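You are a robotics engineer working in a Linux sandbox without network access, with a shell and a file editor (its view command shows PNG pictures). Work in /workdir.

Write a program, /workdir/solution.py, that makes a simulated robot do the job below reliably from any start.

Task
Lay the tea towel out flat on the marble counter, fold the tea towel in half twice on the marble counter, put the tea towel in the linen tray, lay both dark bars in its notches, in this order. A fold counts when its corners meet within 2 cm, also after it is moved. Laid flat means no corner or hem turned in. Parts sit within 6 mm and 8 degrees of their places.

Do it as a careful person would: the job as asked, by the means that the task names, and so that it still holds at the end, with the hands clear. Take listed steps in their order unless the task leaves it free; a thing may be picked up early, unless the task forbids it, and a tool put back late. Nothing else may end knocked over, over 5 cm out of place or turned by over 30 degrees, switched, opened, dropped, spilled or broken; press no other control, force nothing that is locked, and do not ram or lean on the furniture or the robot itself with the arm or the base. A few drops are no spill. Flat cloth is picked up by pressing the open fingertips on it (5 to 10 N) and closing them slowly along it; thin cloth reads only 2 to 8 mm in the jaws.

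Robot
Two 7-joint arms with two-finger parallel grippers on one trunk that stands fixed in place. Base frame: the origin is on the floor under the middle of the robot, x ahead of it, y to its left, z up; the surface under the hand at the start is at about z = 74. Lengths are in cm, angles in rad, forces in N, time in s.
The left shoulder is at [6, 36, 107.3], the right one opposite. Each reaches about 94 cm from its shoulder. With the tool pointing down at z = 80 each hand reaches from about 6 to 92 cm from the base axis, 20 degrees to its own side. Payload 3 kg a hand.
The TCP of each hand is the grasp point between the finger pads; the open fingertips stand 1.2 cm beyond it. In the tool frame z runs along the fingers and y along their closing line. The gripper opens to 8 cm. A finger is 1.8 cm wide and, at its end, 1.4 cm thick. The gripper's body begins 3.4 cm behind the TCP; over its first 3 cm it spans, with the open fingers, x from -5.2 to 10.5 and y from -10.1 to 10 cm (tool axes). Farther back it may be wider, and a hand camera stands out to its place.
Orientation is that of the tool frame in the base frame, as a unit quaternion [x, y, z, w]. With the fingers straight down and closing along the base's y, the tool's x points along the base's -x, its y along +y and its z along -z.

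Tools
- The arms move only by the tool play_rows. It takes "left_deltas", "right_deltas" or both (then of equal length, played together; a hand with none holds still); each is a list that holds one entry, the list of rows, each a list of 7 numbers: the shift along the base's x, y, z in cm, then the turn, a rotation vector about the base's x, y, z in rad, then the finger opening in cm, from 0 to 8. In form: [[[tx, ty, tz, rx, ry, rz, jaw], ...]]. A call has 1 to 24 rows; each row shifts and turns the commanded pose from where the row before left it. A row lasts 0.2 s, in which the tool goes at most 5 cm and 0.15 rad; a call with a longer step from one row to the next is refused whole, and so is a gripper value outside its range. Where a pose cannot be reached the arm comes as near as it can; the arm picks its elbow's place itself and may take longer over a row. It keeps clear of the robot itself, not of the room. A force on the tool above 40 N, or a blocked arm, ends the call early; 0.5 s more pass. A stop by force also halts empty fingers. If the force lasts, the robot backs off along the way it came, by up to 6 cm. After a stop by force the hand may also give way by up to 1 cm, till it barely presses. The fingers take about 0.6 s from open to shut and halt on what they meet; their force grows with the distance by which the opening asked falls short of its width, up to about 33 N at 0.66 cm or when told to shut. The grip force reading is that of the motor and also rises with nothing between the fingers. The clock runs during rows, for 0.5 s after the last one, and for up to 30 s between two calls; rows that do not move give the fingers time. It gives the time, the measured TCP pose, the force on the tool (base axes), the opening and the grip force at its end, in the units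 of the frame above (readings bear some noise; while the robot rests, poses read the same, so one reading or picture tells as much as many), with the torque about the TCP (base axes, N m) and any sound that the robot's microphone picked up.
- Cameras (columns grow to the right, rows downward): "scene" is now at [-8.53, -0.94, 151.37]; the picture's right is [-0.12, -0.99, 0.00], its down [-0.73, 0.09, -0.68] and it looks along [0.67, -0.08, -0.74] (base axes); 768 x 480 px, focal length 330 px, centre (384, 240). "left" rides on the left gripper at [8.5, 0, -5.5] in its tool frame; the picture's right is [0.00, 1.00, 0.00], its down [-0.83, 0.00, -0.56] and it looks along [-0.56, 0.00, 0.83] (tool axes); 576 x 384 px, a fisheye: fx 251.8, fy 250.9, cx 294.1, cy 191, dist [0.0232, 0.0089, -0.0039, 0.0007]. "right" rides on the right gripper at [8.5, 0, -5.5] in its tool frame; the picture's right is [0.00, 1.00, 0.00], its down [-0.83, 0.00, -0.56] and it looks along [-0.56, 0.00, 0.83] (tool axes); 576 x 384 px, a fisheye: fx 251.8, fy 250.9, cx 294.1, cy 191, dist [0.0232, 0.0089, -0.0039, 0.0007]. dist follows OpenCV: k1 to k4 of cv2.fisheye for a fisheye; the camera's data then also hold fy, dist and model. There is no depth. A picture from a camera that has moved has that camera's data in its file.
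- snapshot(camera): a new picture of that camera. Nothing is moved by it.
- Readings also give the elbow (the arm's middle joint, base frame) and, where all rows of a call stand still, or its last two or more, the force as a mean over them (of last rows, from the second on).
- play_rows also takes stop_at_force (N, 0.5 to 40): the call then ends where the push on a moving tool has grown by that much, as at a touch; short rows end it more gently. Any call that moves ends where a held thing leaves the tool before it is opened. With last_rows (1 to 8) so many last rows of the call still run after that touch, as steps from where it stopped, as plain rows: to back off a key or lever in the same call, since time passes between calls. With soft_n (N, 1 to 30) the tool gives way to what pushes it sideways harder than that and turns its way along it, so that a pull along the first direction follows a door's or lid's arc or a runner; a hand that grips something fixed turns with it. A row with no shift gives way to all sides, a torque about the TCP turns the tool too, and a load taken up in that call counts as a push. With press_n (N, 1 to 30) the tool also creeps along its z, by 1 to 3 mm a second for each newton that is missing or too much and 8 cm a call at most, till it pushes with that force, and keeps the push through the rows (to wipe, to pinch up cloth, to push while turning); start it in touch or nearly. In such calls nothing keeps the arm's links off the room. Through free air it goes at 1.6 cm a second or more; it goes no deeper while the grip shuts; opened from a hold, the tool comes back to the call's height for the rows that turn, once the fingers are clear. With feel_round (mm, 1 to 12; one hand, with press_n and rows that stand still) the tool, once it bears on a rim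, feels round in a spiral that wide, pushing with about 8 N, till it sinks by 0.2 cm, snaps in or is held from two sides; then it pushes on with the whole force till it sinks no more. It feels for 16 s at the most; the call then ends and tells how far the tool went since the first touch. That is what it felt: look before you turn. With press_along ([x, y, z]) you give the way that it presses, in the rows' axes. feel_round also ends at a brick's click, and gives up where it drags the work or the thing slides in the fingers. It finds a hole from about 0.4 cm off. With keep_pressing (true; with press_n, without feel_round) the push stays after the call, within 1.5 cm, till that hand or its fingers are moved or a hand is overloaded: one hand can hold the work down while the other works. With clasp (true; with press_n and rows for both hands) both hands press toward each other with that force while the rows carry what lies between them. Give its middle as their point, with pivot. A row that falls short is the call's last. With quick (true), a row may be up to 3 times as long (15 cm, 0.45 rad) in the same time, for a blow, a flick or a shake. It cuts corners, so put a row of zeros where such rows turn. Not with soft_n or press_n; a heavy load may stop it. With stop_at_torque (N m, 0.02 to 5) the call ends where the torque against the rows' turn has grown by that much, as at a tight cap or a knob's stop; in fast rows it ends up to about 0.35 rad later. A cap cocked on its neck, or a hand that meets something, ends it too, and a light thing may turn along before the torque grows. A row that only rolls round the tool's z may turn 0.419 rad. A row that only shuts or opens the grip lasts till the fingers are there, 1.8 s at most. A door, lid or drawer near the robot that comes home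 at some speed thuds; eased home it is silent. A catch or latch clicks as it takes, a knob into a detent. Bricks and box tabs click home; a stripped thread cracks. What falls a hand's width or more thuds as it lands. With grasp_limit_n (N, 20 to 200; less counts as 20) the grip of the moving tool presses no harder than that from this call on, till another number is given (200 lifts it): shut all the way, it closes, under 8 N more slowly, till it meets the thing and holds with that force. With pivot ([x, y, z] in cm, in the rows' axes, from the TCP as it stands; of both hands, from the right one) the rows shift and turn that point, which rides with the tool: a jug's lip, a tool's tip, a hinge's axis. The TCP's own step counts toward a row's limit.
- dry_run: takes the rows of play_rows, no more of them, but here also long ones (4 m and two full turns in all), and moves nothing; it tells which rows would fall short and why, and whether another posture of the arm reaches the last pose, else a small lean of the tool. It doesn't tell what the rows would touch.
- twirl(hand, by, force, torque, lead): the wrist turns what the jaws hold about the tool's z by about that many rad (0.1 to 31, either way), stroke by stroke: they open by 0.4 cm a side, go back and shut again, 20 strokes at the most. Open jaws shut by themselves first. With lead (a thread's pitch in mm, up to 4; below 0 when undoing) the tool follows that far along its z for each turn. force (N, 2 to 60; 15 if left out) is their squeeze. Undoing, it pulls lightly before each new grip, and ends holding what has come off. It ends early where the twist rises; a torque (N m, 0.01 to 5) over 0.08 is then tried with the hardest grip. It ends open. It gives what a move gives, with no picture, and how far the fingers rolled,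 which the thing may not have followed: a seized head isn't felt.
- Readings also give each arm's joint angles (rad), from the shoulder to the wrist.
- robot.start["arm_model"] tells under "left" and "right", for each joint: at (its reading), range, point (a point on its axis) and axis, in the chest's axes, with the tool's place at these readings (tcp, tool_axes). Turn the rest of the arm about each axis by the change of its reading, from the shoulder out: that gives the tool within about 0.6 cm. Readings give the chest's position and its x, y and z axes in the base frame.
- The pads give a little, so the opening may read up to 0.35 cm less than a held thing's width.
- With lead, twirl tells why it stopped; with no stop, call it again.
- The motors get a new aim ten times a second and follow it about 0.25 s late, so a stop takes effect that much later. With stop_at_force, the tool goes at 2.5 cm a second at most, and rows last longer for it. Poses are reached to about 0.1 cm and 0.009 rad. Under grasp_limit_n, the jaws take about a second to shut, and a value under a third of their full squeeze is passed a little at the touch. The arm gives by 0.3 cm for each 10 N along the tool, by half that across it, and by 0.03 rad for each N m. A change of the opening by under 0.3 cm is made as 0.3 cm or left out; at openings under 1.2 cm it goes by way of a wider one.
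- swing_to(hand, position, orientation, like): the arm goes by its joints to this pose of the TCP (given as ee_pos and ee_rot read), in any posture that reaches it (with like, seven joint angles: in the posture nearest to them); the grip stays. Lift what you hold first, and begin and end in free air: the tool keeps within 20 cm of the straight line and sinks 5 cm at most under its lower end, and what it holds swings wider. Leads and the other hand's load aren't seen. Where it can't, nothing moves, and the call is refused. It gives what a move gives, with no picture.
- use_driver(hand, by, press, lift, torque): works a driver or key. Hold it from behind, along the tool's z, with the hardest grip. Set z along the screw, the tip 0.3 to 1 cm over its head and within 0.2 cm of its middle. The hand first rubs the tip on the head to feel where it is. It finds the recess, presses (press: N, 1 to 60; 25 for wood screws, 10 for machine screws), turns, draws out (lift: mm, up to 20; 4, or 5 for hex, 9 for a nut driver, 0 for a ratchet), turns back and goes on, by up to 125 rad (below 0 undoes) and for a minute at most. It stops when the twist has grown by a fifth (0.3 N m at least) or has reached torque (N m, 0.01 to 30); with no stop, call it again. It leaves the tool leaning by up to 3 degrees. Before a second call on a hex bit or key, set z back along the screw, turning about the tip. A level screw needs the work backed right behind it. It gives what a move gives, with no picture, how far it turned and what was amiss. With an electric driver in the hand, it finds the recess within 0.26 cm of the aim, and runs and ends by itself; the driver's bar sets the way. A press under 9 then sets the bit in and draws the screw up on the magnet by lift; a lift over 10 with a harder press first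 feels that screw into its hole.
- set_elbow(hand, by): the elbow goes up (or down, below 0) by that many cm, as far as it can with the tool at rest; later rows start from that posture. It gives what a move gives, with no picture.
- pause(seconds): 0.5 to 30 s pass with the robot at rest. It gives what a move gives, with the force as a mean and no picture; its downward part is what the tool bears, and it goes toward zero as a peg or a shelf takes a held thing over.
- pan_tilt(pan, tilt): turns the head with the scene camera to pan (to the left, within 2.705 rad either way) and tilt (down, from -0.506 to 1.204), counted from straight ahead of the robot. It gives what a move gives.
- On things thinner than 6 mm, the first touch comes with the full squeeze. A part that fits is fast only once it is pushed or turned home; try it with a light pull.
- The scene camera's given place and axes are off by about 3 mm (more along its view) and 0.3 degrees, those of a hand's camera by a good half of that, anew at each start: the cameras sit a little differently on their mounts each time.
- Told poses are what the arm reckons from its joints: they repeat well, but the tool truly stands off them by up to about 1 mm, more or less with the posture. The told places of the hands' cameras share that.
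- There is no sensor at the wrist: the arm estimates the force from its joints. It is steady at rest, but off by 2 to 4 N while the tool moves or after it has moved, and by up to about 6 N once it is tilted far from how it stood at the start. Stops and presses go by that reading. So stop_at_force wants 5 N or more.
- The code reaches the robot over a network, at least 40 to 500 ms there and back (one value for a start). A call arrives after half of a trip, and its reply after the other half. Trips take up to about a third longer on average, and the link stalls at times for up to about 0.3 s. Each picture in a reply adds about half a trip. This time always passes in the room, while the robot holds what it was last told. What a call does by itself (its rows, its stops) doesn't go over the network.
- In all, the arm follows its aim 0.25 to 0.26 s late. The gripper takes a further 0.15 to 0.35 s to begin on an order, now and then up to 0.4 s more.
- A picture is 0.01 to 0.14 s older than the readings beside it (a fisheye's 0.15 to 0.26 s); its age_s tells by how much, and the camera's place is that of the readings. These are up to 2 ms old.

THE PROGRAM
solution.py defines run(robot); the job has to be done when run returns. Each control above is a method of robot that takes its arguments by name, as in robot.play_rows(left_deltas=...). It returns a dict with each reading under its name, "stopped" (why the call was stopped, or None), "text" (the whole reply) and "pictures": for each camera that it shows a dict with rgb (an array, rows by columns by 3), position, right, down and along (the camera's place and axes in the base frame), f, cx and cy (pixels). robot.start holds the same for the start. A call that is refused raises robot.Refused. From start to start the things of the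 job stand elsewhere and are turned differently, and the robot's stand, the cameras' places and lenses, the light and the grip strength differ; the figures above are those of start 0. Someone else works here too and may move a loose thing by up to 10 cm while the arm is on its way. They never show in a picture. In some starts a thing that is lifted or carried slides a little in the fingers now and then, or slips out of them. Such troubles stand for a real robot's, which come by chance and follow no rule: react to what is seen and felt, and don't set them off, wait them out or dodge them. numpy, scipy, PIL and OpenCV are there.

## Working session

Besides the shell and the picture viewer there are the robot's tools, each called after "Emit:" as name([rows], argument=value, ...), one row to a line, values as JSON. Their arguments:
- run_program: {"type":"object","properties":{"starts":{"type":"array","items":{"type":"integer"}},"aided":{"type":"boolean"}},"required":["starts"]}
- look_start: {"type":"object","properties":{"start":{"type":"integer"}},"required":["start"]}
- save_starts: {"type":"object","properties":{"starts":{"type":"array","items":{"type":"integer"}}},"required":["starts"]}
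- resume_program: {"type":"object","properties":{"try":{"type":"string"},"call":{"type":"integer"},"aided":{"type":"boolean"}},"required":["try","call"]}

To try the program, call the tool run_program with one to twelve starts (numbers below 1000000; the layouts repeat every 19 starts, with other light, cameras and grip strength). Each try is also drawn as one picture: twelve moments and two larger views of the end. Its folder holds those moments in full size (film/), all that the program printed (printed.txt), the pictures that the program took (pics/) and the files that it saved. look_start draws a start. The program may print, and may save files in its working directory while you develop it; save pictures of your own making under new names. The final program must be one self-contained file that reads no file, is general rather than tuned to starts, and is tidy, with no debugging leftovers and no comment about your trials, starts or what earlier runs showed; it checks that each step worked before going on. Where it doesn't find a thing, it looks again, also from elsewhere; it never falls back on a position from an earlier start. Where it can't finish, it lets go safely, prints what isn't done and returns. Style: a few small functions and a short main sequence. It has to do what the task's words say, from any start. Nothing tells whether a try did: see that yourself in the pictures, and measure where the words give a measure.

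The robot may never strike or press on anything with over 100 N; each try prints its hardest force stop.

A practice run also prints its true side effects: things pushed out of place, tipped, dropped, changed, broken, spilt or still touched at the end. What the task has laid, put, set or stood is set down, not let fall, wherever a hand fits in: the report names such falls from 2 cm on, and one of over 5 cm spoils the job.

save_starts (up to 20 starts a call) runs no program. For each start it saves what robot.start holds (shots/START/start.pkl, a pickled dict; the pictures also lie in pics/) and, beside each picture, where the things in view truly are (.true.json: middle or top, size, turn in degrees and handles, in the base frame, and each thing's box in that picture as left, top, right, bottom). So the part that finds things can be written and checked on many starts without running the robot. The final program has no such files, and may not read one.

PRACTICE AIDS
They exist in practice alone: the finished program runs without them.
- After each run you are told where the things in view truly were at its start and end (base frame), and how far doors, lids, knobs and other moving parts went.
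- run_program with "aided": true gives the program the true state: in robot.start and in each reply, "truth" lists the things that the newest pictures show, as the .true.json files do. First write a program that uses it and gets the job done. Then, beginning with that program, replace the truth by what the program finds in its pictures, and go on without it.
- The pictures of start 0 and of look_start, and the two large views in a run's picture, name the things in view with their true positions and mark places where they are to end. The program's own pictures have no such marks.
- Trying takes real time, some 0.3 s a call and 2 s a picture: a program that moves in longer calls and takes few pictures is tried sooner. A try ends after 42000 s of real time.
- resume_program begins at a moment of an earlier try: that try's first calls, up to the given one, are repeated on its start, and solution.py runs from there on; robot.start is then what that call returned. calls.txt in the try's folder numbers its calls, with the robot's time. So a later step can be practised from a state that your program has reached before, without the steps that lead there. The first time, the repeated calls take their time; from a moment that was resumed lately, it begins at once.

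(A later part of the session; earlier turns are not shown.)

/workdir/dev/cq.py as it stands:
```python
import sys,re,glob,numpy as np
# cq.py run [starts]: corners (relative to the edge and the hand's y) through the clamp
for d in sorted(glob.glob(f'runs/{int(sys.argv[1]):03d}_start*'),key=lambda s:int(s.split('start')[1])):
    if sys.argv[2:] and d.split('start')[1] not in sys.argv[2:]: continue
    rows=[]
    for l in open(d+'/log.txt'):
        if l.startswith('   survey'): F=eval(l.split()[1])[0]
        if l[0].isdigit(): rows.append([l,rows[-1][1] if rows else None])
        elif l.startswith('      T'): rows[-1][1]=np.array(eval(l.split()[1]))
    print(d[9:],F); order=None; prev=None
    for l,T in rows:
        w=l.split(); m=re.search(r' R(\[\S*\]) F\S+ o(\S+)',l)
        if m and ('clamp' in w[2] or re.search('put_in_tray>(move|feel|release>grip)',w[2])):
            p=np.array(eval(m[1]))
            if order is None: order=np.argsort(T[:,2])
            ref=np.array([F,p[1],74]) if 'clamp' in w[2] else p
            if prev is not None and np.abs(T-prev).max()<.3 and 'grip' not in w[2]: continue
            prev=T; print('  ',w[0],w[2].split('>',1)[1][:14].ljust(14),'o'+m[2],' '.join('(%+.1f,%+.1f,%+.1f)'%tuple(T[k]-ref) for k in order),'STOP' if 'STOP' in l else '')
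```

```bash
cd /workdir && for d in runs/065_*; do mkdir -p keep/$(basename $d); cp -r $d/pics keep/$(basename $d)/; done; python dev/pq.py 65; python dev/cq.py 65; python dev/story.py 65 90; tail -5 runs/065_start223/log.txt
```

```text
s216
   sk0.50 far-near R(+0.1,-0.8,-0.9) L(+0.4,-0.1,-0.1) len45.2 0.21 0.21
     97 1.0/1.4 (+0.0,-0.2,+0.1) (-0.1,+0.2,+0.7) (-0.4,-0.4,+1.1) (-0.6,+0.6,+1.2) 0.033 [0.1,0.2] [-0.4,-0.2]
     122 4.9/4.9 (+0.4,+2.1,+1.7) (-0.5,-2.1,+1.4) (-0.6,-2.2,+1.6) (-1.4,-2.5,+1.7) 0.067
s217
   sk0.52 far-near R(+0.1,-0.2,+0.0) L(+0.3,-0.3,-0.1) len45.3 0.22 0.25
     79 1.2/1.3 (+0.1,-0.1,+0.5) (-0.1,+0.1,+0.5) (+0.0,-0.7,+0.9) (-0.3,+0.5,+1.1) 0.034 [0.2,0.4] [-0.5,-0.4]
     104 9.8/10.2 (-0.5,+1.2,+0.9) (+0.5,-1.2,+1.0) (+1.5,-0.9,+2.4) (+2.1,+8.4,+3.9) 0.187
s219
   sk0.69 far-near R(+0.1,+0.0,-0.2) L(+0.4,+0.0,+0.0) len45.4 0.25 0.23
     79 1.3/1.4 (+0.1,+0.0,+0.1) (-0.1,+0.0,+0.2) (+0.1,-0.8,+0.8) (-0.2,+0.5,+1.1) 0.035 [-0.1,0.5] [-0.7,-0.4]
s220
   sk0.17 far-near R(-0.7,-0.9,-0.3) L(-0.1,+0.0,-0.8) len45.2 0.21 0.21
     79 2.0/2.2 (-0.3,-0.2,+0.1) (+0.3,+0.1,+0.3) (+1.1,-1.6,+1.1) (+0.6,-0.5,+2.1) 0.034 [0.8,0.3] [-0.6,-0.4]
     104 3.8/3.8 (-0.3,-1.2,+1.6) (+0.3,+1.2,+0.9) (+2.3,+1.4,+1.3) (+2.0,+1.8,+2.2) 0.057
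s221
   sk0.30 far-near R(-0.2,-0.6,-0.2) L(+0.6,-0.3,-0.1) len45.4 0.22 0.22
     97 1.3/2.0 (-0.1,-0.2,+0.1) (+0.1,+0.2,+0.3) (+0.2,-0.2,+1.3) (-0.1,+1.1,+1.6) 0.037 [0.2,0.6] [-0.6,-0.2]
s222
s223
s224
   sk0.58 far-near R(-0.3,-0.2,-0.2) L(+0.3,+0.0,-0.6) len45.4 0.22 0.22
     80 0.8/1.4 (-0.1,-0.1,+0.1) (+0.0,+0.1,+0.3) (-0.4,-0.1,+0.7) (-0.5,+0.6,+1.3) 0.034 [0.1,0.0] [-0.4,-0.4]
     106 8.3/8.3 (-0.2,+1.4,+0.9) (+0.2,-1.4,+0.9) (+0.4,-6.9,+0.9) (+0.0,-6.7,+1.3) 0.068
s225
   sk0.01 far-near R(+0.4,-0.3,-0.2) L(-0.3,+0.6,-0.2) len45.2 0.21 0.24
     114 0.8/1.9 (+0.1,-0.1,+0.1) (-0.1,+0.1,+0.2) (+0.4,+0.3,+1.4) (-0.4,+0.1,+1.9) 0.032 [0.1,-0.5] [0.2,0.0]
s226
   sk0.37 far-near R(-0.1,-0.9,+0.1) L(-0.2,-0.3,-0.7) len45.0 0.22 0.22
     154 1.1/2.3 (-0.1,-0.2,+0.4) (+0.1,+0.1,+0.4) (-0.5,+0.0,+1.2) (+0.1,+0.9,+2.4) 0.032 [-0.1,0.4] [-0.1,-0.2]
     179 1.9/2.8 (-0.7,-0.2,+1.5) (+0.6,+0.2,+1.2) (+1.2,-0.1,+1.8) (+0.6,+0.5,+3.8) 0.048
s227
   sk0.46 far-near R(-0.1,-1.0,-0.8) L(+0.4,-0.1,-0.2) len45.1 0.27 0.27
     79 1.7/2.2 (-0.1,-0.4,+0.1) (+0.1,+0.5,+0.9) (+0.5,-1.2,+1.7) (+0.2,+0.4,+2.1) 0.032 [0.1,1.1] [-0.7,-0.5]
     105 5.3/5.3 (-1.3,-0.8,+0.9) (+1.4,+0.8,+1.6) (+2.8,+1.8,+1.8) (+3.1,+2.1,+1.8) 0.072
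s228
   sk0.61 far-near R(+0.0,+0.1,-0.3) L(+0.0,+0.0,-0.5) len45.4 0.2 0.2
     148 1.4/1.9 (+0.1,+0.2,+0.1) (-0.1,-0.2,+0.2) (+0.1,-1.2,+0.7) (+0.6,-0.1,+1.9) 0.037 [0.2,-0.3] [-0.3,-0.2]
     174 7.7/7.8 (-0.2,+1.1,+0.9) (+0.2,-1.1,+0.9) (+0.7,-6.6,+0.9) (-0.3,-6.6,+2.3) 0.074
start216 30.2
   107 clamp>move     o8.01 (+18.9,-8.1,+0.1) (+18.6,-8.2,+0.8) (+19.2,-8.5,+1.2) (+18.2,-8.7,+1.2) 
   110 clamp          o1.47 (+18.7,-8.2,+0.1) (+18.2,-8.2,+0.9) (+18.8,-8.4,+1.2) (+17.7,-8.6,+1.3) 
   111 clamp>grip>shi o1.08 (+18.5,-8.1,+0.1) (+18.1,-8.2,+0.9) (+18.5,-8.4,+1.2) (+17.5,-8.6,+1.2) 
   112 move           o0.72 (-1.6,-4.7,-22.0) (-0.6,-3.8,-21.0) (+0.1,-3.8,-20.8) (+1.0,-4.7,-19.7) 
   113 move           o0.72 (-3.1,-4.0,-21.9) (-2.1,-3.1,-20.9) (-1.1,-3.0,-20.8) (+0.2,-4.3,-19.7) 
   115 move           o0.72 (+18.2,-3.0,-5.3) (+17.2,-7.4,-5.6) (+17.1,-7.5,-5.4) (+16.3,-7.8,-5.3) 
   116 feel           o0.72 (+19.6,-2.9,-2.8) (+18.7,-7.1,-3.0) (+18.6,-7.2,-2.9) (+17.8,-7.5,-2.8) 
   117 release>grip>s o4.02 (+19.6,-2.9,-2.8) (+18.7,-7.1,-3.1) (+18.6,-7.2,-2.9) (+17.8,-7.5,-2.8) 
start217 40.5
   89 clamp>move     o7.99 (+18.6,-9.0,+0.5) (+18.8,-8.8,+0.5) (+19.4,-8.9,+1.0) (+18.2,-9.1,+1.2) 
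   93 clamp>grip>shi o0.61 (+18.6,-9.3,+0.5) (+18.8,-9.1,+0.5) (+19.4,-9.2,+1.0) (+18.2,-9.4,+1.2) 
   94 move           o0.43 (+2.2,-6.7,-21.5) (-0.5,-7.3,-21.1) (+4.5,-6.3,-21.5) (+5.1,-5.7,-20.6) 
   95 move           o0.43 (+2.6,-6.2,-21.7) (-0.4,-5.0,-21.3) (+3.6,-4.6,-22.0) (+4.0,-4.4,-21.1) 
   97 move           o0.43 (+17.2,-8.7,-5.4) (+16.0,-6.1,-5.4) (+18.4,-8.3,-4.3) (+19.3,+2.0,-2.0) 
   98 feel           o0.43 (+18.6,-8.6,-3.5) (+17.4,-6.1,-3.6) (+19.6,-8.2,-2.2) (+20.2,+1.7,-0.5) 
   99 release>grip>s o4.03 (+18.6,-8.6,-3.6) (+17.5,-6.1,-3.6) (+19.6,-8.2,-2.2) (+20.3,+1.5,-0.6) 
start219 45.2
   90 clamp>move     o8.0 (+18.6,-9.1,+0.1) (+18.6,-9.4,+0.2) (+19.5,-9.2,+0.8) (+18.2,-9.4,+1.1) 
   94 clamp>grip>shi o0.44 (+18.6,-9.2,+0.1) (+18.6,-9.5,+0.2) (+19.5,-9.3,+0.8) (+18.2,-9.5,+1.1) 
   95 move           o0.39 (-4.1,-6.1,-21.1) (-3.9,-5.5,-21.3) (-1.9,-7.1,-21.6) (+0.1,-7.4,-20.8) 
   96 move           o0.39 (-2.8,-5.5,-21.5) (-2.3,-4.9,-21.6) (-1.0,-6.5,-21.9) (+0.1,-7.2,-20.9) 
   98 move           o0.39 (+15.2,-7.6,-5.5) (+16.4,-7.3,-5.5) (+19.0,-7.0,-5.5) (+18.7,-7.5,-5.4) 
   99 feel           o0.39 (+16.3,-7.7,-3.5) (+17.4,-7.3,-3.5) (+19.9,-6.9,-3.5) (+19.5,-7.5,-3.4) 
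   100 release>grip>s o4.0 (+16.3,-7.7,-3.5) (+17.4,-7.3,-3.5) (+19.9,-7.0,-3.5) (+19.4,-7.6,-3.4) 
start220 40.0
   89 clamp>move     o7.98 (+18.2,-9.1,+0.1) (+17.8,-8.5,+0.3) (+19.6,-7.6,+1.0) (+18.5,-8.1,+2.0) 
   93 clamp>grip>shi o1.17 (+18.1,-9.2,+0.1) (+17.7,-8.6,+0.3) (+19.5,-7.8,+1.0) (+18.4,-8.3,+2.0) 
   94 move           o1.09 (+2.8,-4.4,-20.9) (+2.9,-4.0,-19.8) (+4.0,-2.7,-21.9) (+5.1,-1.8,-21.0) 
   95 move           o1.09 (+2.1,-5.7,-20.6) (+2.1,-5.0,-19.7) (+3.2,-4.0,-21.9) (+4.5,-3.0,-21.0) 
   97 move           o1.09 (+15.4,-10.7,-5.1) (+16.1,-7.8,-6.0) (+18.3,-8.3,-5.2) (+18.0,-7.9,-4.5) 
   98 feel           o1.09 (+17.4,-10.0,-2.9) (+18.0,-7.5,-3.6) (+19.9,-7.3,-3.3) (+19.7,-7.0,-2.4) 
   99 release>grip>s o3.98 (+17.4,-10.0,-2.9) (+18.0,-7.5,-3.6) (+20.0,-7.3,-3.3) (+19.7,-7.0,-2.4) 
start221 40.0
   107 clamp>move     o7.99 (+18.9,-9.1,+0.1) (+18.5,-8.9,+0.3) (+18.9,-8.8,+1.3) (+17.6,-9.0,+1.5) 
   111 clamp>grip>shi o0.88 (+18.9,-9.2,+0.1) (+18.5,-9.0,+0.3) (+18.9,-8.9,+1.3) (+17.6,-9.1,+1.5) 
   112 move           o0.32 (-4.1,-3.0,-21.7) (-1.6,-5.5,-21.4) (+0.5,-6.9,-21.0) (+0.7,-6.9,-19.9) 
   113 move           o0.32 (-3.3,-5.1,-21.6) (-0.2,-6.6,-21.3) (+2.2,-7.6,-20.8) (+2.2,-7.7,-19.7) 
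   115 move           o0.32 (+10.9,-3.6,-5.4) (+17.6,-9.1,-5.5) (+18.4,-7.9,-5.0) (+17.9,-8.0,-4.9) 
   116 feel           o0.32 (+12.3,-3.9,-3.4) (+18.0,-9.2,-3.4) (+18.8,-8.0,-2.9) (+18.3,-8.1,-2.8) 
   117 release>grip>s o4.03 (+12.3,-3.9,-3.4) (+18.0,-9.2,-3.4) (+18.8,-8.0,-3.0) (+18.3,-8.1,-2.8) 
start222 50.5
start223 45.2
start224 50.2
   91 clamp>move     o8.0 (+18.9,-8.6,+0.1) (+18.9,-8.5,+0.3) (+18.9,-9.0,+0.7) (+18.2,-9.0,+1.3) 
   95 clamp>grip>shi o0.43 (+18.9,-8.6,+0.1) (+18.9,-8.5,+0.3) (+18.9,-8.9,+0.8) (+18.1,-8.9,+1.3) 
   96 move           o0.38 (-2.7,-8.0,-20.9) (-0.9,-7.3,-21.3) (+0.6,-7.9,-21.1) (+2.0,-7.1,-20.5) 
   97 move           o0.38 (+0.1,-3.3,-21.9) (+2.0,-3.3,-21.8) (+2.3,-4.4,-21.3) (+3.0,-4.8,-20.4) 
   99 move           o0.38 (+17.2,-0.4,-6.0) (+17.7,-3.2,-6.0) (+17.8,-8.8,-6.0) (+17.4,-8.6,-5.6) 
   100 feel           o0.38 (+18.5,-0.4,-3.5) (+18.9,-3.2,-3.5) (+19.0,-8.7,-3.5) (+18.6,-8.5,-3.1) 
   101 release>grip>s o3.98 (+18.5,-0.4,-3.5) (+18.9,-3.2,-3.5) (+19.1,-8.7,-3.5) (+18.7,-8.5,-3.1) 
start225 45.0
   124 clamp>move     o7.94 (+19.0,-8.1,+0.1) (+18.7,-8.2,+0.2) (+18.5,-7.7,+1.4) (+18.7,-8.5,+1.9) 
   128 clamp>grip>shi o1.29 (+19.0,-8.3,+0.1) (+18.7,-8.4,+0.2) (+18.5,-7.9,+1.4) (+18.7,-8.7,+1.9) 
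   129 move           o0.42 (-1.5,-5.0,-22.0) (+1.6,-5.5,-22.1) (+2.7,-6.3,-20.5) (+0.2,-7.1,-20.1) 
   130 move           o0.42 (-1.2,-5.0,-22.1) (+1.3,-4.9,-22.3) (+2.0,-6.2,-20.7) (-1.3,-6.6,-20.2) 
   132 move           o0.42 (+14.8,-2.4,-5.4) (+18.5,-5.9,-5.4) (+17.9,-7.9,-4.2) (+18.0,-8.9,-5.4) 
   133 feel           o0.42 (+15.2,-2.5,-3.5) (+18.7,-6.5,-3.5) (+18.1,-8.4,-2.5) (+17.6,-10.6,-3.5) 
   134 release>grip>s o4.03 (+15.2,-2.4,-3.5) (+18.9,-6.6,-3.5) (+18.1,-8.4,-2.7) (+17.6,-10.7,-3.5) 
start226 40.0
   164 clamp>move     o7.97 (+18.8,-8.4,+0.4) (+18.5,-8.0,+0.5) (+18.7,-8.7,+1.3) (+17.8,-8.1,+2.4) 
   168 clamp>grip>shi o0.4 (+18.8,-8.4,+0.4) (+18.5,-8.0,+0.5) (+18.7,-8.7,+1.3) (+17.8,-8.1,+2.4) 
   169 move           o0.34 (-4.1,-5.1,-21.0) (-3.5,-4.2,-20.9) (-3.1,-5.0,-21.2) (+0.8,-6.4,-20.1) 
   170 move           o0.34 (-2.9,-5.7,-21.0) (-2.4,-4.9,-20.9) (-1.8,-5.6,-21.2) (+0.6,-6.5,-20.2) 
   172 move           o0.34 (+16.0,-7.9,-5.4) (+17.3,-7.4,-5.7) (+17.9,-7.8,-5.0) (+17.4,-7.1,-3.2) 
   173 feel           o0.34 (+17.2,-8.1,-3.0) (+18.5,-7.6,-3.2) (+19.1,-8.0,-2.6) (+18.6,-7.4,-0.7) 
   174 release>grip>s o4.06 (+17.2,-8.1,-2.9) (+18.5,-7.6,-3.2) (+19.1,-8.0,-2.6) (+18.6,-7.4,-0.7) 
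start227 45.5
   90 clamp>move     o8.02 (+18.4,-9.4,+0.1) (+17.5,-9.1,+0.9) (+19.2,-8.7,+1.7) (+17.7,-9.0,+2.1) 
   94 clamp>grip>shi o0.42 (+18.4,-9.4,+0.1) (+17.5,-9.1,+0.9) (+19.2,-8.7,+1.7) (+17.7,-9.0,+2.1) 
   95 move           o0.38 (-2.4,-7.7,-20.9) (-1.0,-7.3,-20.2) (+0.8,-7.2,-21.4) (+1.8,-7.3,-20.3) 
   96 move           o0.38 (-3.2,-6.4,-21.1) (-1.6,-6.6,-20.3) (-0.2,-6.5,-21.4) (+0.3,-6.7,-20.3) 
   98 move           o0.38 (+13.9,-8.0,-5.4) (+16.8,-6.6,-4.8) (+18.3,-5.8,-4.3) (+19.1,-5.3,-3.0) 
   99 feel           o0.38 (+15.1,-8.5,-3.5) (+17.8,-6.9,-2.8) (+19.2,-6.0,-2.6) (+19.6,-5.5,-2.6) 
   100 release>grip>s o3.99 (+15.1,-8.5,-3.5) (+17.8,-6.9,-2.9) (+19.2,-6.0,-2.7) (+19.6,-5.5,-2.7) 
start228 45.2
   159 clamp>move     o7.99 (+17.9,-8.3,+0.1) (+18.1,-8.6,+0.2) (+19.2,-8.3,+0.8) (+18.1,-7.8,+2.0) 
   163 clamp>grip>shi o0.51 (+17.9,-8.5,+0.1) (+18.1,-8.8,+0.2) (+19.2,-8.5,+0.8) (+18.1,-8.0,+2.0) 
   164 move           o0.48 (-3.0,-5.4,-21.0) (-1.5,-5.4,-21.3) (+0.0,-6.4,-21.4) (+0.8,-6.9,-20.1) 
   165 move           o0.48 (-0.3,-4.7,-21.3) (+1.5,-5.0,-21.3) (+2.6,-6.3,-21.2) (+3.1,-7.0,-19.7) 
   167 move           o0.48 (+17.3,-0.8,-6.1) (+17.5,-3.1,-6.1) (+17.9,-8.5,-6.1) (+16.9,-8.6,-4.7) 
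   168 feel           o0.48 (+18.6,-0.4,-3.5) (+18.9,-2.6,-3.5) (+19.4,-8.1,-3.5) (+18.4,-8.1,-2.1) 
   169 release>grip>s o3.98 (+18.6,-0.4,-3.5) (+18.9,-2.6,-3.5) (+19.5,-8.1,-3.5) (+18.4,-8.1,-2.1) 
s216 [0] DRAW 24:Lc0(2,0.24) ~ 34tail:Rc2(3,0.24) △ 48:Rc1(1,0.18) LAY U1.78@59(0.98) SMOOTH U0.95@72(0.99) U0.63@80(0.98) F1 85:L0.21R0.21 F2 pack97=1.4 STOW pack104=1.4 tray122=4.9 {The towel lies folded in the tray, under both bars.}
s217 [238] 19:Lc0(2,0.25) ~ 29tail:Rc2(0,0.61) △ 43:Rc1(2,0.25) LAY U0.84@54(0.98) U0.73@62(0.98) F1 67:L0.5R0.43 F2 pack79=1.3 STOW pack86=1.2 tray104=10.2 {towel does not lie neatly in the tray} {towel is not folded and in the tray, and no bar is laid}
s219 [226] 19:Lc0(2,0.23) ~ 29tail:Rc2(1,0.76) △ 43:Rc1(2,0.25) LAY U0.74@54(0.99) U0.86@62(0.98) F1 67:L0.25R0.23 F2 pack79=1.4 STOW pack87=1.3 tray105=3.6 {towel is out of shape} {towel is not folded and in the tray, and no bar is laid}
s220 [0] 19:Lc0(2,0.26) ~ 29tail:Rc2(3,0.23) △ 43:Rc1(1,0.57) LAY U0.88@54(0.98) U0.83@62(0.99) F1 67:L0.73R0.55 F2 pack79=2.2 STOW pack86=2.2 tray104=3.8 {The towel lies folded in the tray, under both bars.}
s221 [273] DRAW 24:Lc0(2,0.23) ~ 34tail:Rc2(2,0.16) △ 48:Rc1(1,0.38) LAY U1.58@59(0.97) SMOOTH U0.59@72(0.99) U0.61@80(0.98) F1 85:L0.45R0.49 F2 pack97=2.0 STOW pack104=1.9 tray122=7.8 {towel is out of shape} {towel is not folded and in the tray, and no bar is laid}
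s222 [552] 19:Lc0(2,0.57) ~ 29tail:Rc2(4,0.62) △ 43:Rc1(1,0.26) LAY U1.22@56(0.98) SMOOTH U1.23@69(0.99) DRAW 86:Lc0(1,0.42)Rc1(1,0.26) LAY U7.64@100(0.96) SMOOTH U1.48@113(1.0) DRAW 130:Lc0(1,0.48)Rc1(2,0.24) LAY U0.53@143(0.99) 150:Lc0(1,0.31) ~ 160tail:Rc2(0,0.44) △ 174:Rc1(2,0.26) LAY U7.16@187(0.96) SMOOTH U1.18@200(0.98) {towel is not laid flat} {towel is not folded and in the tray, and no bar is laid}
s223 [21] {towel does not show} {towel is not folded and in the tray, and no bar is laid}
s224 [0] 19:Lc0(2,0.62) ~ 29tail:Rc2(3,0.74) △ 43:Rc1(2,0.29) LAY U0.76@55(0.98) U0.72@63(0.96) F1 68:L0.22R0.42 F2 pack80=1.4 STOW pack88=1.4 tray106=8.3 {The towel lies folded in the tray, under both bars.}
s225 [332] 19:Lc0(2,0.49) ~ 29tail:Rc2(3,0.49) △ 49:Lc3(1,0.28) ~ 59tail:Rc1(2,0.56) △ 73:Rc2(1,0.38) LAY U1.98@84(0.98) SMOOTH U0.56@97(0.99) F1 102:L0.53R0.45 F2 pack114=1.9 STOW pack121=1.9 tray139=8.6 {towel is out of shape} {towel is not folded and in the tray, and no bar is laid}
s226 [0] DRAW 24:Lc0(2,0.25) ~ 34tail:Rc2(3,0.43) △ under 54:Lc3(2,0.22) ~ ~ 69tail:Rc1(10,0.31) △ DRAW 94:Lc0(2,0.19) ~ 104tail:Rc2(1,0.22) △ 118:Rc1(1,0.19) LAY U0.61@129(0.99) U0.69@137(1.0) F1 142:L0.22R0.22 F2 pack154=2.3 STOW pack161=2.3 tray179=2.8 {The towel lies folded in the tray, under both bars.}
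s227 [0] 19:Lc0(2,0.27) ~ 29tail:Rc2(3,0.3) △ 43:Rc1(1,0.34) LAY U0.94@54(0.98) U0.97@62(0.97) F1 67:L0.3R0.27 F2 pack79=2.2 STOW pack87=2.2 tray105=5.3 {The towel lies folded in the tray, under both bars.}
s228 [0] 19:Lc0(2,0.2) ~ 29tail:Rc2(3,0.0) 33tail:Rc2(2,0.48) △ 53:Lc3(2,0.1) ~ 63tail:Rc2(4,0.48) △ DRAW 88:Lc0(1,0.2) ~ 98tail:Rc2(2,0.71) △ 112:Rc1(1,0.24) LAY U0.62@123(0.99) U0.61@131(0.98) F1 136:L0.2R0.24 F2 pack148=1.9 STOW pack156=2.0 tray174=7.8 {The towel lies folded in the tray, under both bars.}
17 [18] put_down>release>rise>move L[55.3,34.0,104.0] F[0,-1,-2] o4.01 R[57.2,-36.0,107.0] F[0,0,1] o4.01 Jl[-0.0,-0.1,0.1,2.3,0.0,1.0,0.0] Jr[0.1,-0.1,-0.1,2.2,-0.0,1.1,0.0]
18 [19] put_down>move L[55.3,34.0,104.0] F[0,-1,-2] o4.01 R[55.3,-36.0,104.0] F[0,0,1] o4.01 Jl[-0.0,-0.1,0.1,2.3,0.0,1.0,0.0] Jr[0.1,-0.1,-0.1,2.3,-0.0,1.0,0.0]
** Not done: the towel is not folded and in the tray, and no bar is laid
19 [20] release>grip>shift L[55.3,34.0,104.0] F[0,-1,-2] o4.01 R[55.3,-36.0,104.0] F[0,1,1] o4.01 Jl[-0.0,-0.1,0.1,2.3,0.0,1.0,0.0] Jr[0.1,-0.1,-0.1,2.3,-0.0,1.0,0.0]
20 [21] release>rise>move L[55.3,34.0,104.0] F[0,-1,-2] o4.01 R[55.3,-36.0,104.0] F[0,0,1] o4.01 Jl[-0.0,-0.1,0.1,2.3,0.0,1.0,0.0] Jr[0.1,-0.1,-0.1,2.3,-0.0,1.0,0.0]
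```

```bash
cd /workdir && python dev/cq.py 64 | cut -c1-130; ls old; grep -h "y = slide_to_edge\|OVERHANG =" old/*/p*.py old/*.py 2>/dev/null | sort | uniq -c
```

```text
start204 45.0
   106 clamp>move     o7.98 (-0.9,+7.0,-2.5) (-2.0,+6.9,-2.4) (-1.7,+7.1,-2.0) (-2.6,+7.3,-0.8) 
   109 clamp          o1.44 (-2.6,+6.3,-1.2) (-3.1,+6.1,-1.1) (-2.6,+6.5,-1.0) (-2.9,+6.8,+0.0) 
   110 clamp>grip>shi o1.15 (-2.9,+6.4,-0.3) (-3.5,+6.4,-0.2) (-3.0,+6.6,-0.2) (-3.0,+7.1,+0.9) 
   111 move           o0.88 (-14.6,+8.6,-35.1) (-5.1,+2.3,-0.8) (-14.0,+3.2,-29.8) (-4.4,+4.0,-1.9) 
   112 move           o0.84 (-6.7,+26.3,-27.9) (-4.6,+0.8,-2.4) (-8.9,+18.8,-27.8) (-4.6,+2.3,-2.7) 
   114 move           o0.84 (+11.8,+26.2,-6.2) (-1.1,-0.6,-3.2) (+9.6,+18.8,-6.1) (-1.3,+0.8,-4.3) 
   115 feel           o0.84 (+13.3,+26.2,-4.3) (-1.3,-0.3,-2.6) (+11.1,+18.8,-4.2) (-0.9,+0.6,-3.5) 
   116 release>grip>s o4.06 (+13.3,+26.2,-4.3) (-1.5,+0.2,-2.8) (+11.1,+18.8,-4.2) (-0.8,+0.8,-3.5) 
start205 50.5
   111 clamp>move     o7.99 (-2.0,+7.0,-2.7) (-1.9,+7.2,-2.4) (-3.2,+6.9,-2.3) (-3.0,+7.3,-0.7) 
   114 clamp          o1.45 (-3.4,+6.2,-1.6) (-3.2,+6.4,-1.5) (-4.1,+5.7,-0.9) (-3.3,+6.6,-0.2) 
   115 clamp>grip>shi o1.35 (-3.4,+6.2,-1.6) (-3.2,+6.4,-1.5) (-4.1,+5.8,-0.9) (-3.3,+6.7,-0.2) 
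   116 move           o1.16 (-4.7,+0.0,-1.9) (-4.4,+1.3,-2.6) (-4.2,+1.6,-0.4) (-4.1,+3.4,-0.7) 
   117 move           o0.49 (-4.4,+1.8,-1.2) (-4.0,+3.2,-1.6) (-3.7,+4.7,+1.1) (-3.2,+5.8,+0.5) 
   119 move           o0.49 (-2.1,-0.9,-1.8) (-1.3,+1.4,-3.3) (-2.3,+6.2,+1.8) (-1.4,+7.0,+1.3) 
   120 feel           o0.49 (-1.6,-1.0,-1.9) (-1.7,+2.6,-2.4) (-2.4,+6.1,+1.8) (-1.5,+7.0,+1.4) 
   121 release>grip>s o3.99 (-2.0,-0.6,-3.4) (-2.6,+3.8,-2.8) (-3.9,+5.5,-3.1) (-2.6,+6.6,-3.0) 
start206 45.0
   114 clamp>move     o8.0 (-1.3,+7.4,-2.6) (-1.3,+7.2,-2.1) (-2.7,+7.3,-1.6) (-2.7,+7.3,-0.8) 
   117 clamp          o1.54 (-2.8,+6.6,-1.5) (-2.5,+6.4,-1.0) (-3.4,+6.7,+0.5) (-3.1,+6.8,+0.7) 
   118 clamp>grip>shi o1.36 (-2.1,+6.5,-2.1) (-2.5,+6.3,-1.1) (-3.4,+6.8,+0.1) (-3.1,+6.9,+0.4) 
   119 move           o0.53 (-4.4,+2.4,-0.5) (-4.2,+3.7,-0.6) (-4.0,+4.9,+0.3) (-3.6,+5.3,-0.1) 
   120 move           o0.53 (-4.2,+2.8,-1.1) (-4.0,+4.1,-1.1) (-3.8,+5.3,-0.1) (-3.4,+5.6,-0.2) 
   122 move           o0.53 (-3.3,+4.5,-1.4) (-3.0,+5.4,-1.5) (-2.6,+6.5,+0.0) (-2.2,+6.6,+0.0) 
   123 feel           o0.53 (-3.0,+4.9,-1.6) (-2.8,+5.8,-1.4) (-2.5,+6.6,-0.1) (-2.2,+6.7,-0.1) 
   124 release>grip>s o4.05 (-3.8,+5.3,-3.5) (-3.3,+5.8,-3.4) (-3.3,+6.5,-2.3) (-2.9,+6.6,-2.2) 
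start207 40.5
   140 clamp>move     o8.0 (-1.3,+6.9,-2.6) (-3.1,+6.5,-1.1) (-2.9,+7.3,-0.7) (-2.7,+7.4,-0.4) 
   143 clamp          o1.16 (-2.1,+5.7,-2.2) (-3.6,+6.0,-0.2) (-3.5,+7.0,+1.1) (-3.1,+7.1,+1.2) 
   144 clamp>grip>shi o0.48 (-1.6,+5.6,-2.3) (-3.6,+5.7,-0.5) (-3.5,+7.1,+0.8) (-3.2,+7.1,+1.0) 
   145 move           o0.48 (-4.9,+2.1,-1.4) (-4.8,+3.7,-0.1) (+0.1,+6.9,+2.0) (+2.3,+6.6,-0.5) 
   146 move           o0.48 (-5.0,+2.4,-1.5) (-4.8,+3.9,-0.1) (-1.2,+6.9,+1.9) (+1.4,+6.8,-0.6) 
   148 move           o0.48 (-4.1,+3.2,-3.0) (-4.2,+4.4,-1.5) (-2.3,+6.8,+1.3) (+0.4,+5.7,-2.0) 
   149 feel           o0.48 (-3.5,+3.8,-3.5) (-3.8,+4.6,-1.8) (-3.0,+6.4,+0.7) (+0.9,+5.2,-2.3) 
   150 release>grip>s o3.96 (-4.9,+4.9,-3.5) (-4.4,+5.6,-1.9) (-3.9,+6.6,-0.9) (+0.0,+5.8,-2.3) 
start208 45.2
start209 45.0
   118 clamp>move     o7.98 (-2.6,+6.3,-2.5) (-1.0,+7.2,-2.4) (-2.6,+6.2,-2.2) (-1.7,+7.3,-1.9) 
   121 clamp          o1.35 (-3.6,+5.5,-0.8) (-2.0,+6.4,-1.7) (-3.6,+5.5,-0.6) (-2.3,+6.7,-1.1) 
   122 clamp>grip>shi o0.36 (-3.9,+5.7,+0.2) (-2.2,+6.3,-1.3) (-4.0,+5.8,+0.9) (-2.5,+6.7,-0.6) 
   123 clamp>shift    o2.97 (-2.9,+6.2,-2.8) (-0.7,+6.9,-2.6) (-2.9,+6.0,-2.6) (-1.7,+7.2,-2.0) 
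   127 clamp          o1.44 (-3.7,+5.6,-1.5) (-1.9,+6.3,-2.0) (-3.8,+5.4,-1.3) (-2.2,+6.6,-1.5) 
   128 clamp>grip>shi o0.36 (-4.3,+5.6,-0.1) (-2.1,+6.1,-1.6) (-4.4,+5.4,+0.1) (-2.7,+6.6,-0.8) 
   129 clamp>shift    o2.97 (-4.3,+5.5,-2.7) (-2.0,+6.8,-2.4) (-4.5,+5.3,-2.3) (-2.7,+7.1,-1.9) 
   130 clamp>shift    o2.97 (-2.2,+6.4,-4.0) (-0.9,+6.9,-2.7) (-2.3,+6.1,-3.8) (-1.7,+7.3,-2.5) 
   131 clamp>move     o7.98 (-2.5,+6.3,-3.9) (-1.2,+6.9,-2.7) (-2.6,+6.0,-3.7) (-1.8,+7.3,-2.5) 
   132 clamp>move     o7.98 (-2.0,+6.4,-4.1) (-0.9,+7.0,-2.7) (-2.1,+6.1,-3.9) (-1.6,+7.4,-2.5) 
   133 clamp          o1.44 (-2.8,+4.8,-2.2) (-1.9,+5.9,-2.3) (-3.1,+4.6,-1.8) (-2.3,+6.1,-1.8) 
   134 clamp>grip>shi o0.81 (-2.8,+4.8,-1.7) (-1.8,+5.8,-2.5) (-3.2,+4.6,-1.2) (-2.6,+6.0,-1.4) 
   135 move           o0.72 (-3.7,+4.3,-0.5) (-4.2,+4.8,-2.3) (-3.4,+4.0,+0.1) (-3.3,+5.1,-1.0) 
   136 move           o0.72 (-3.5,+4.2,-1.2) (-4.0,+4.4,-3.1) (-3.3,+4.0,-0.6) (-3.1,+5.1,-1.6) 
   138 move           o0.72 (-3.5,+4.1,-1.5) (-3.1,+5.0,-3.9) (-3.3,+3.9,-0.9) (-3.0,+4.9,-1.9) 
   139 feel           o0.72 (-3.2,+4.2,-1.8) (-2.9,+5.3,-3.5) (-3.2,+3.9,-1.1) (-2.7,+4.9,-2.2) 
   140 release>grip>s o4.02 (-4.5,+4.6,-3.5) (-3.5,+6.0,-3.5) (-4.3,+4.2,-2.2) (-3.5,+6.2,-3.4) 
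start210 35.5
   108 clamp>move     o7.97 (-3.3,+7.4,-1.7) (-2.8,+7.3,-1.5) (-2.7,+7.3,-1.3) (-3.4,+7.5,+0.0) 
   111 clamp          o1.42 (-4.0,+7.0,-0.2) (-3.3,+6.9,-0.3) (-3.2,+7.0,-0.2) (-3.3,+7.2,+1.4) 
   112 clamp>grip>shi o0.38 (-4.1,+7.0,+1.1) (-3.4,+6.8,+0.3) (-3.2,+6.9,+0.4) (-3.1,+7.1,+2.4) 
   113 clamp>shift    o2.99 (-5.8,+7.0,-1.4) (-5.0,+6.9,-1.5) (-4.9,+6.9,-1.4) (-5.5,+7.1,+0.2) 
   114 clamp>shift    o2.99 (-3.8,+7.5,-3.9) (-2.8,+7.3,-3.9) (-2.9,+7.2,-3.6) (-4.8,+7.2,-2.3) 
   115 clamp>move     o7.97 (-2.6,+7.5,-4.3) (-1.9,+7.3,-4.2) (-2.1,+7.2,-3.9) (-3.9,+7.3,-3.1) 
   116 clamp>move     o7.97 (-1.5,+7.5,-4.5) (-1.2,+7.3,-4.3) (-1.3,+7.2,-4.0) (-3.0,+7.2,-3.6) 
   117 clamp          o1.25 (-3.4,+4.4,-3.3) (-2.2,+7.1,-3.9) (-3.0,+6.7,-3.2) (-4.4,+5.3,-2.1) 
   118 clamp>grip>shi o0.35 (-2.2,+2.8,-3.0) (-2.7,+6.9,-3.8) (-3.2,+6.6,-3.0) (-4.1,+4.2,-2.5) 
   119 clamp>shift    o3.04 (-2.9,+4.6,-6.1) (-1.4,+7.6,-5.6) (-1.8,+7.3,-5.3) (-5.5,+4.9,-4.4) 
   120 clamp>shift    o3.04 (-4.3,+7.3,-6.7) (-2.5,+7.5,-5.6) (-2.7,+7.2,-5.4) (-5.6,+7.3,-5.4) 
   121 clamp>move     o8.0 (-1.9,+7.3,-7.3) (-0.9,+7.5,-5.8) (-1.1,+7.3,-5.5) (-3.4,+7.3,-6.5) 
   122 clamp>move     o8.0 (-1.4,+7.3,-7.4) (-0.3,+7.5,-5.8) (-0.5,+7.3,-5.5) (-3.1,+7.0,-6.7) 
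   123 clamp          o1.36 (-2.6,+6.1,-7.4) (-1.3,+7.0,-5.8) (-1.4,+6.7,-5.4) (-3.6,+3.7,-4.1) 
   124 clamp>grip>shi o0.87 (-2.7,+5.6,-7.4) (-1.4,+6.8,-5.8) (-1.6,+6.5,-5.4) (-4.1,+3.2,-3.7) 
   125 move           o0.26 (-0.4,+7.5,-9.7) (-16.7,+8.2,-31.6) (-16.7,+7.9,-31.6) (-4.1,+3.3,-5.2) 
   126 move           o0.26 (-3.2,+6.1,-10.0) (-2.7,+20.4,-27.8) (-3.0,+20.5,-27.6) (-4.6,+2.7,-5.1) 
   128 move           o0.26 (+4.1,+7.3,-4.0) (+16.1,+20.1,-6.0) (+15.8,+20.0,-5.9) (-1.1,+2.6,-5.4) 
   129 feel           o0.26 (+4.9,+7.8,-2.0) (+17.9,+19.7,-4.1) (+17.6,+19.7,-4.0) (-0.4,+2.6,-3.5) 
   130 release>grip>s o3.97 (+4.9,+7.8,-2.0) (+17.8,+19.7,-4.1) (+17.5,+19.7,-4.0) (-0.4,+2.5,-3.5) 
start211 40.5
   102 clamp>move     o7.99 (-2.0,+6.7,-2.3) (-2.7,+7.1,-1.3) (-3.0,+7.1,-0.8) (-2.9,+7.1,-0.3) 
   105 clamp          o1.4 (-3.1,+5.5,+1.0) (-3.2,+5.7,+1.2) (-3.2,+6.9,+1.5) (-2.8,+7.0,+1.6) 
   106 clamp>grip>shi o0.86 (-3.0,+5.2,+1.6) (-3.0,+5.5,+1.8) (-3.1,+6.8,+2.4) (-2.7,+7.0,+2.4) 
   107 move           o0.83 (-15.2,+7.4,-39.7) (-16.2,+7.3,-39.5) (-3.2,+5.7,+0.0) (-2.8,+6.2,-0.2) 
   108 move           o0.83 (-9.5,+25.6,-27.9) (-9.7,+25.4,-26.7) (-4.9,+3.4,-1.1) (-4.3,+4.0,-1.7) 
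   110 move           o0.83 (+9.1,+25.6,-6.3) (+8.9,+25.4,-5.1) (-1.9,-0.5,-4.0) (-1.4,+1.0,-4.2) 
   111 feel           o0.83 (+10.5,+25.7,-4.3) (+10.3,+25.5,-3.1) (-1.3,-0.7,-3.5) (-0.6,+0.7,-3.5) 
   112 release>grip>s o4.03 (+10.5,+25.7,-4.3) (+10.3,+25.5,-3.1) (-1.2,-0.4,-3.5) (-0.4,+0.8,-3.5) 
start212 40.2
   101 clamp>move     o8.0 (-1.3,+6.6,-2.5) (-3.0,+6.6,-1.9) (-2.6,+6.8,-1.3) (-2.8,+7.4,-0.2) 
   104 clamp          o1.4 (-2.2,+5.8,-1.9) (-3.8,+5.9,+0.0) (-3.1,+6.3,+0.1) (-2.9,+7.2,+0.6) 
   105 clamp>grip>shi o1.24 (-2.4,+5.8,-1.7) (-3.8,+6.1,+0.3) (-3.1,+6.3,+0.3) (-2.9,+7.3,+0.7) 
   106 move           o0.5 (-5.0,+0.6,-1.7) (-0.1,+6.7,+2.1) (-4.2,+1.7,-0.1) (+1.5,+7.4,+1.1) 
   107 move           o0.5 (-5.3,+1.1,-1.6) (-1.8,+6.3,+1.9) (-4.3,+2.0,+0.0) (+3.5,+0.0,-4.2) 
   109 move           o0.5 (-3.2,+2.2,-4.5) (-1.6,+6.6,+1.5) (-3.4,+2.6,-2.2) (+5.1,+1.9,-3.0) 
   110 feel           o0.53 (-2.2,+3.8,-3.4) (-2.1,+6.4,+1.3) (-2.7,+4.4,-1.6) (+5.2,+2.0,-2.6) 
   111 release>grip>s o4.03 (-2.2,+4.1,-3.4) (-3.5,+6.1,-2.3) (-3.3,+5.3,-2.9) (+4.9,+1.5,-2.7) 
start213 40.5
   102 clamp>move     o7.96 (-1.7,+7.0,-2.7) (-2.2,+7.0,-2.4) (-2.8,+7.4,-1.8) (-2.4,+7.1,-0.9) 
   105 clamp          o1.44 (-1.4,+5.5,-2.5) (-2.9,+5.4,-1.7) (-3.6,+6.5,-0.7) (-2.9,+6.3,-0.2) 
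   106 clamp>grip>shi o0.64 (-1.0,+5.3,-2.3) (-2.8,+4.9,-1.7) (-3.7,+6.5,-0.7) (-3.0,+6.3,-0.2) 
   107 move           o0.6 (-4.2,+3.0,-1.9) (-4.4,+2.8,+0.2) (-1.6,+6.5,+2.4) (-0.8,+6.0,-0.9) 
   108 move           o0.6 (-4.2,+3.0,-1.9) (-4.4,+2.9,+0.3) (-3.2,+5.7,+2.0) (-1.7,+5.5,-1.0) 
   110 move           o0.6 (-3.5,+3.3,-2.9) (-4.2,+3.2,-1.1) (-3.7,+5.7,+0.3) (-0.3,+5.0,-2.0) 
   111 feel           o0.6 (-3.0,+4.0,-3.1) (-3.8,+3.7,-1.6) (-3.0,+6.2,+1.2) (-0.4,+5.3,-1.3) 
   112 release>grip>s o4.0 (-4.5,+4.5,-3.5) (-4.6,+4.4,-2.9) (-4.1,+6.3,-1.3) (-0.8,+5.3,-2.6) 
start214 45.2
   109 clamp>move     o7.99 (-2.7,+6.9,-2.3) (-1.6,+7.7,-1.6) (-2.1,+7.8,-1.0) (-2.6,+7.7,-0.4) 
   112 clamp          o1.36 (-3.4,+6.2,-1.5) (-2.1,+7.2,-1.2) (-2.4,+7.4,-0.6) (-2.7,+7.4,-0.1) 
   113 clamp>grip>shi o0.48 (-3.8,+6.3,-0.5) (-2.3,+7.1,-0.8) (-2.5,+7.4,-0.2) (-3.0,+7.4,+0.7) 
   114 move           o0.48 (-1.8,+6.7,+1.3) (-2.2,+7.3,-0.7) (-1.5,+7.3,+0.0) (+0.2,+7.3,-0.3) 
   115 move           o0.48 (-4.1,+3.6,-0.1) (-5.2,+3.1,-2.1) (-5.0,+3.7,-1.5) (-3.1,+5.8,-1.0) 
   117 move           o0.48 (-3.5,+5.5,-0.2) (-3.3,+6.1,-2.2) (-3.2,+6.3,-1.7) (-2.3,+7.0,-0.1) 
   118 feel           o0.48 (-3.4,+5.7,-0.2) (-2.8,+6.4,-2.2) (-2.7,+6.6,-1.7) (-2.1,+7.1,+0.1) 
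   119 release>grip>s o3.98 (-4.2,+5.9,-2.9) (-3.1,+6.5,-3.5) (-3.1,+6.9,-3.4) (-3.0,+7.2,-2.3) 
start215 40.5
   139 clamp>move     o7.96 (-3.8,+6.7,-0.5) (-2.4,+7.1,-0.5) (-2.7,+7.5,-0.5) (+1.5,+5.1,+0.5) 
   142 clamp          o1.4 (-3.9,+6.8,-0.1) (-2.5,+7.2,-0.3) (-2.8,+7.6,-0.2) (+1.6,+5.2,+0.3) 
   143 clamp>grip>shi o0.52 (-3.9,+6.7,+0.7) (-2.5,+7.1,+0.0) (-2.8,+7.6,+0.0) (+1.6,+5.1,+0.3) 
   144 move           o0.52 (+0.4,+7.2,+2.3) (-5.1,+4.2,-1.1) (-4.1,+5.4,+0.0) (-0.4,+4.7,-3.3) 
   145 move           o0.52 (+0.6,+7.2,+2.3) (-4.7,+4.8,-0.9) (-3.9,+5.5,+0.0) (-0.3,+4.7,-3.3) 
   147 move           o0.52 (-0.6,+7.0,+2.6) (-2.2,+6.8,-0.9) (-2.5,+7.2,-0.3) (+1.1,+4.7,-3.2) 
   148 feel           o0.52 (-1.1,+7.0,+2.4) (-2.0,+7.0,-1.0) (-2.4,+7.4,-0.4) (+1.5,+4.8,-2.9) 
   149 release>grip>s o4.02 (-3.7,+6.5,-2.4) (-2.6,+7.1,-3.3) (-3.0,+7.7,-2.9) (+1.6,+4.8,-3.3) 
src_054
src_055
src_056
src_059
src_062
src_064
src_0840
src_1130
src_1500
src_1630
src_1800
src_1900
      1             y = slide_to_edge(arms, site, check_folded(arms, site, side))
      6             y = slide_to_edge(arms, site, side)
      1     y = slide_to_edge(arms, site, pack) + 1.5
      2     y = slide_to_edge(arms, site, pack, PACK, site.lane - 6, OVERHANG, left=0)[0][1] - 1.5
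      1     y = slide_to_edge(arms, site, pack, PACK, site.lane - 9, left=0)[0][1] - 1.5
      5 OVERHANG = 3.5                  # of the folded towel's end, to take it by its faces
      6 OVERHANG = 4.0                  # of the folded towel's corner, to take it by its faces
```

```bash
cd /workdir && head -16 runs/065_start223/log.txt | cut -c1-200; python dev/endv.py 65
```

```text
1 [0] survey>first_sight>look scene
      T [[45.5,37.3,74.1],[60.0,33.6,74.1],[71.1,49.2,74.1],[65.2,47.1,75.0]] 0.23 80.6
      B [50.5,-26.5,74.8,-93.0,0.0] [54.5,-30.7,74.8,-90.0,0.0]
      Y [73.5,-32.0,76.3,-90.0]
2 [3] survey>look_with_both>move L[54.7,4.5,107.0] F[-1,-2,-2] o8.0 R[54.8,-39.3,107.1] F[0,-1,1] o8.0 Jl[0.3,0.1,0.3,1.9,-0.0,1.1,0.6] Jr[0.1,-0.2,-0.2,2.3,-0.0,1.0,-0.0]
3 [4] survey>look_with_both>rest
4 [0] survey>look_with_both>look left
5 [0] survey>look_with_both>look right
6 [6] survey>look_with_both>move L[68.3,8.4,116.0] F[1,-2,0] o8.0 R[68.2,-35.7,116.0] F[-1,0,1] o8.0 Jl[0.2,0.4,0.3,1.3,-0.1,1.5,0.5] Jr[0.1,0.2,-0.1,1.6,0.0,1.4,-0.0]
7 [7] survey>look_with_both>rest
8 [0] survey>look_with_both>look left
9 [0] survey>look_with_both>look right
   survey [45.2,32.5,82.4,8.0]
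10 [10] spread>overview>move R[55.3,-35.9,103.9] F[0,0,1] o8.0 Jr[0.1,-0.1,-0.1,2.3,-0.0,1.0,0.0]
11 [12] spread>overview>view>move L[57.2,10.0,107.0] F[2,-4,1] o1.51 Jl[0.2,0.1,0.3,2.0,-0.0,1.1,0.5]
12 [0] spread>overview>view>see_cloth>look leftTraceback (most recent call last):
  File "/workdir/dev/endv.py", line 19, in <module>
    cv2.imwrite('/workdir/v/a.png',np.vstack([np.hstack(r) for r in ims]))
                                              ~~~~~~~~~^^^
    return _nx.concatenate(arrs, 1, dtype=dtype, casting=casting)
           ~~~~~~~~~~~~~~~^^^^^^^^^^^^^^^^^^^^^^^^^^^^^^^^^^^^^^^
ValueError: need at least one array to concatenate
```

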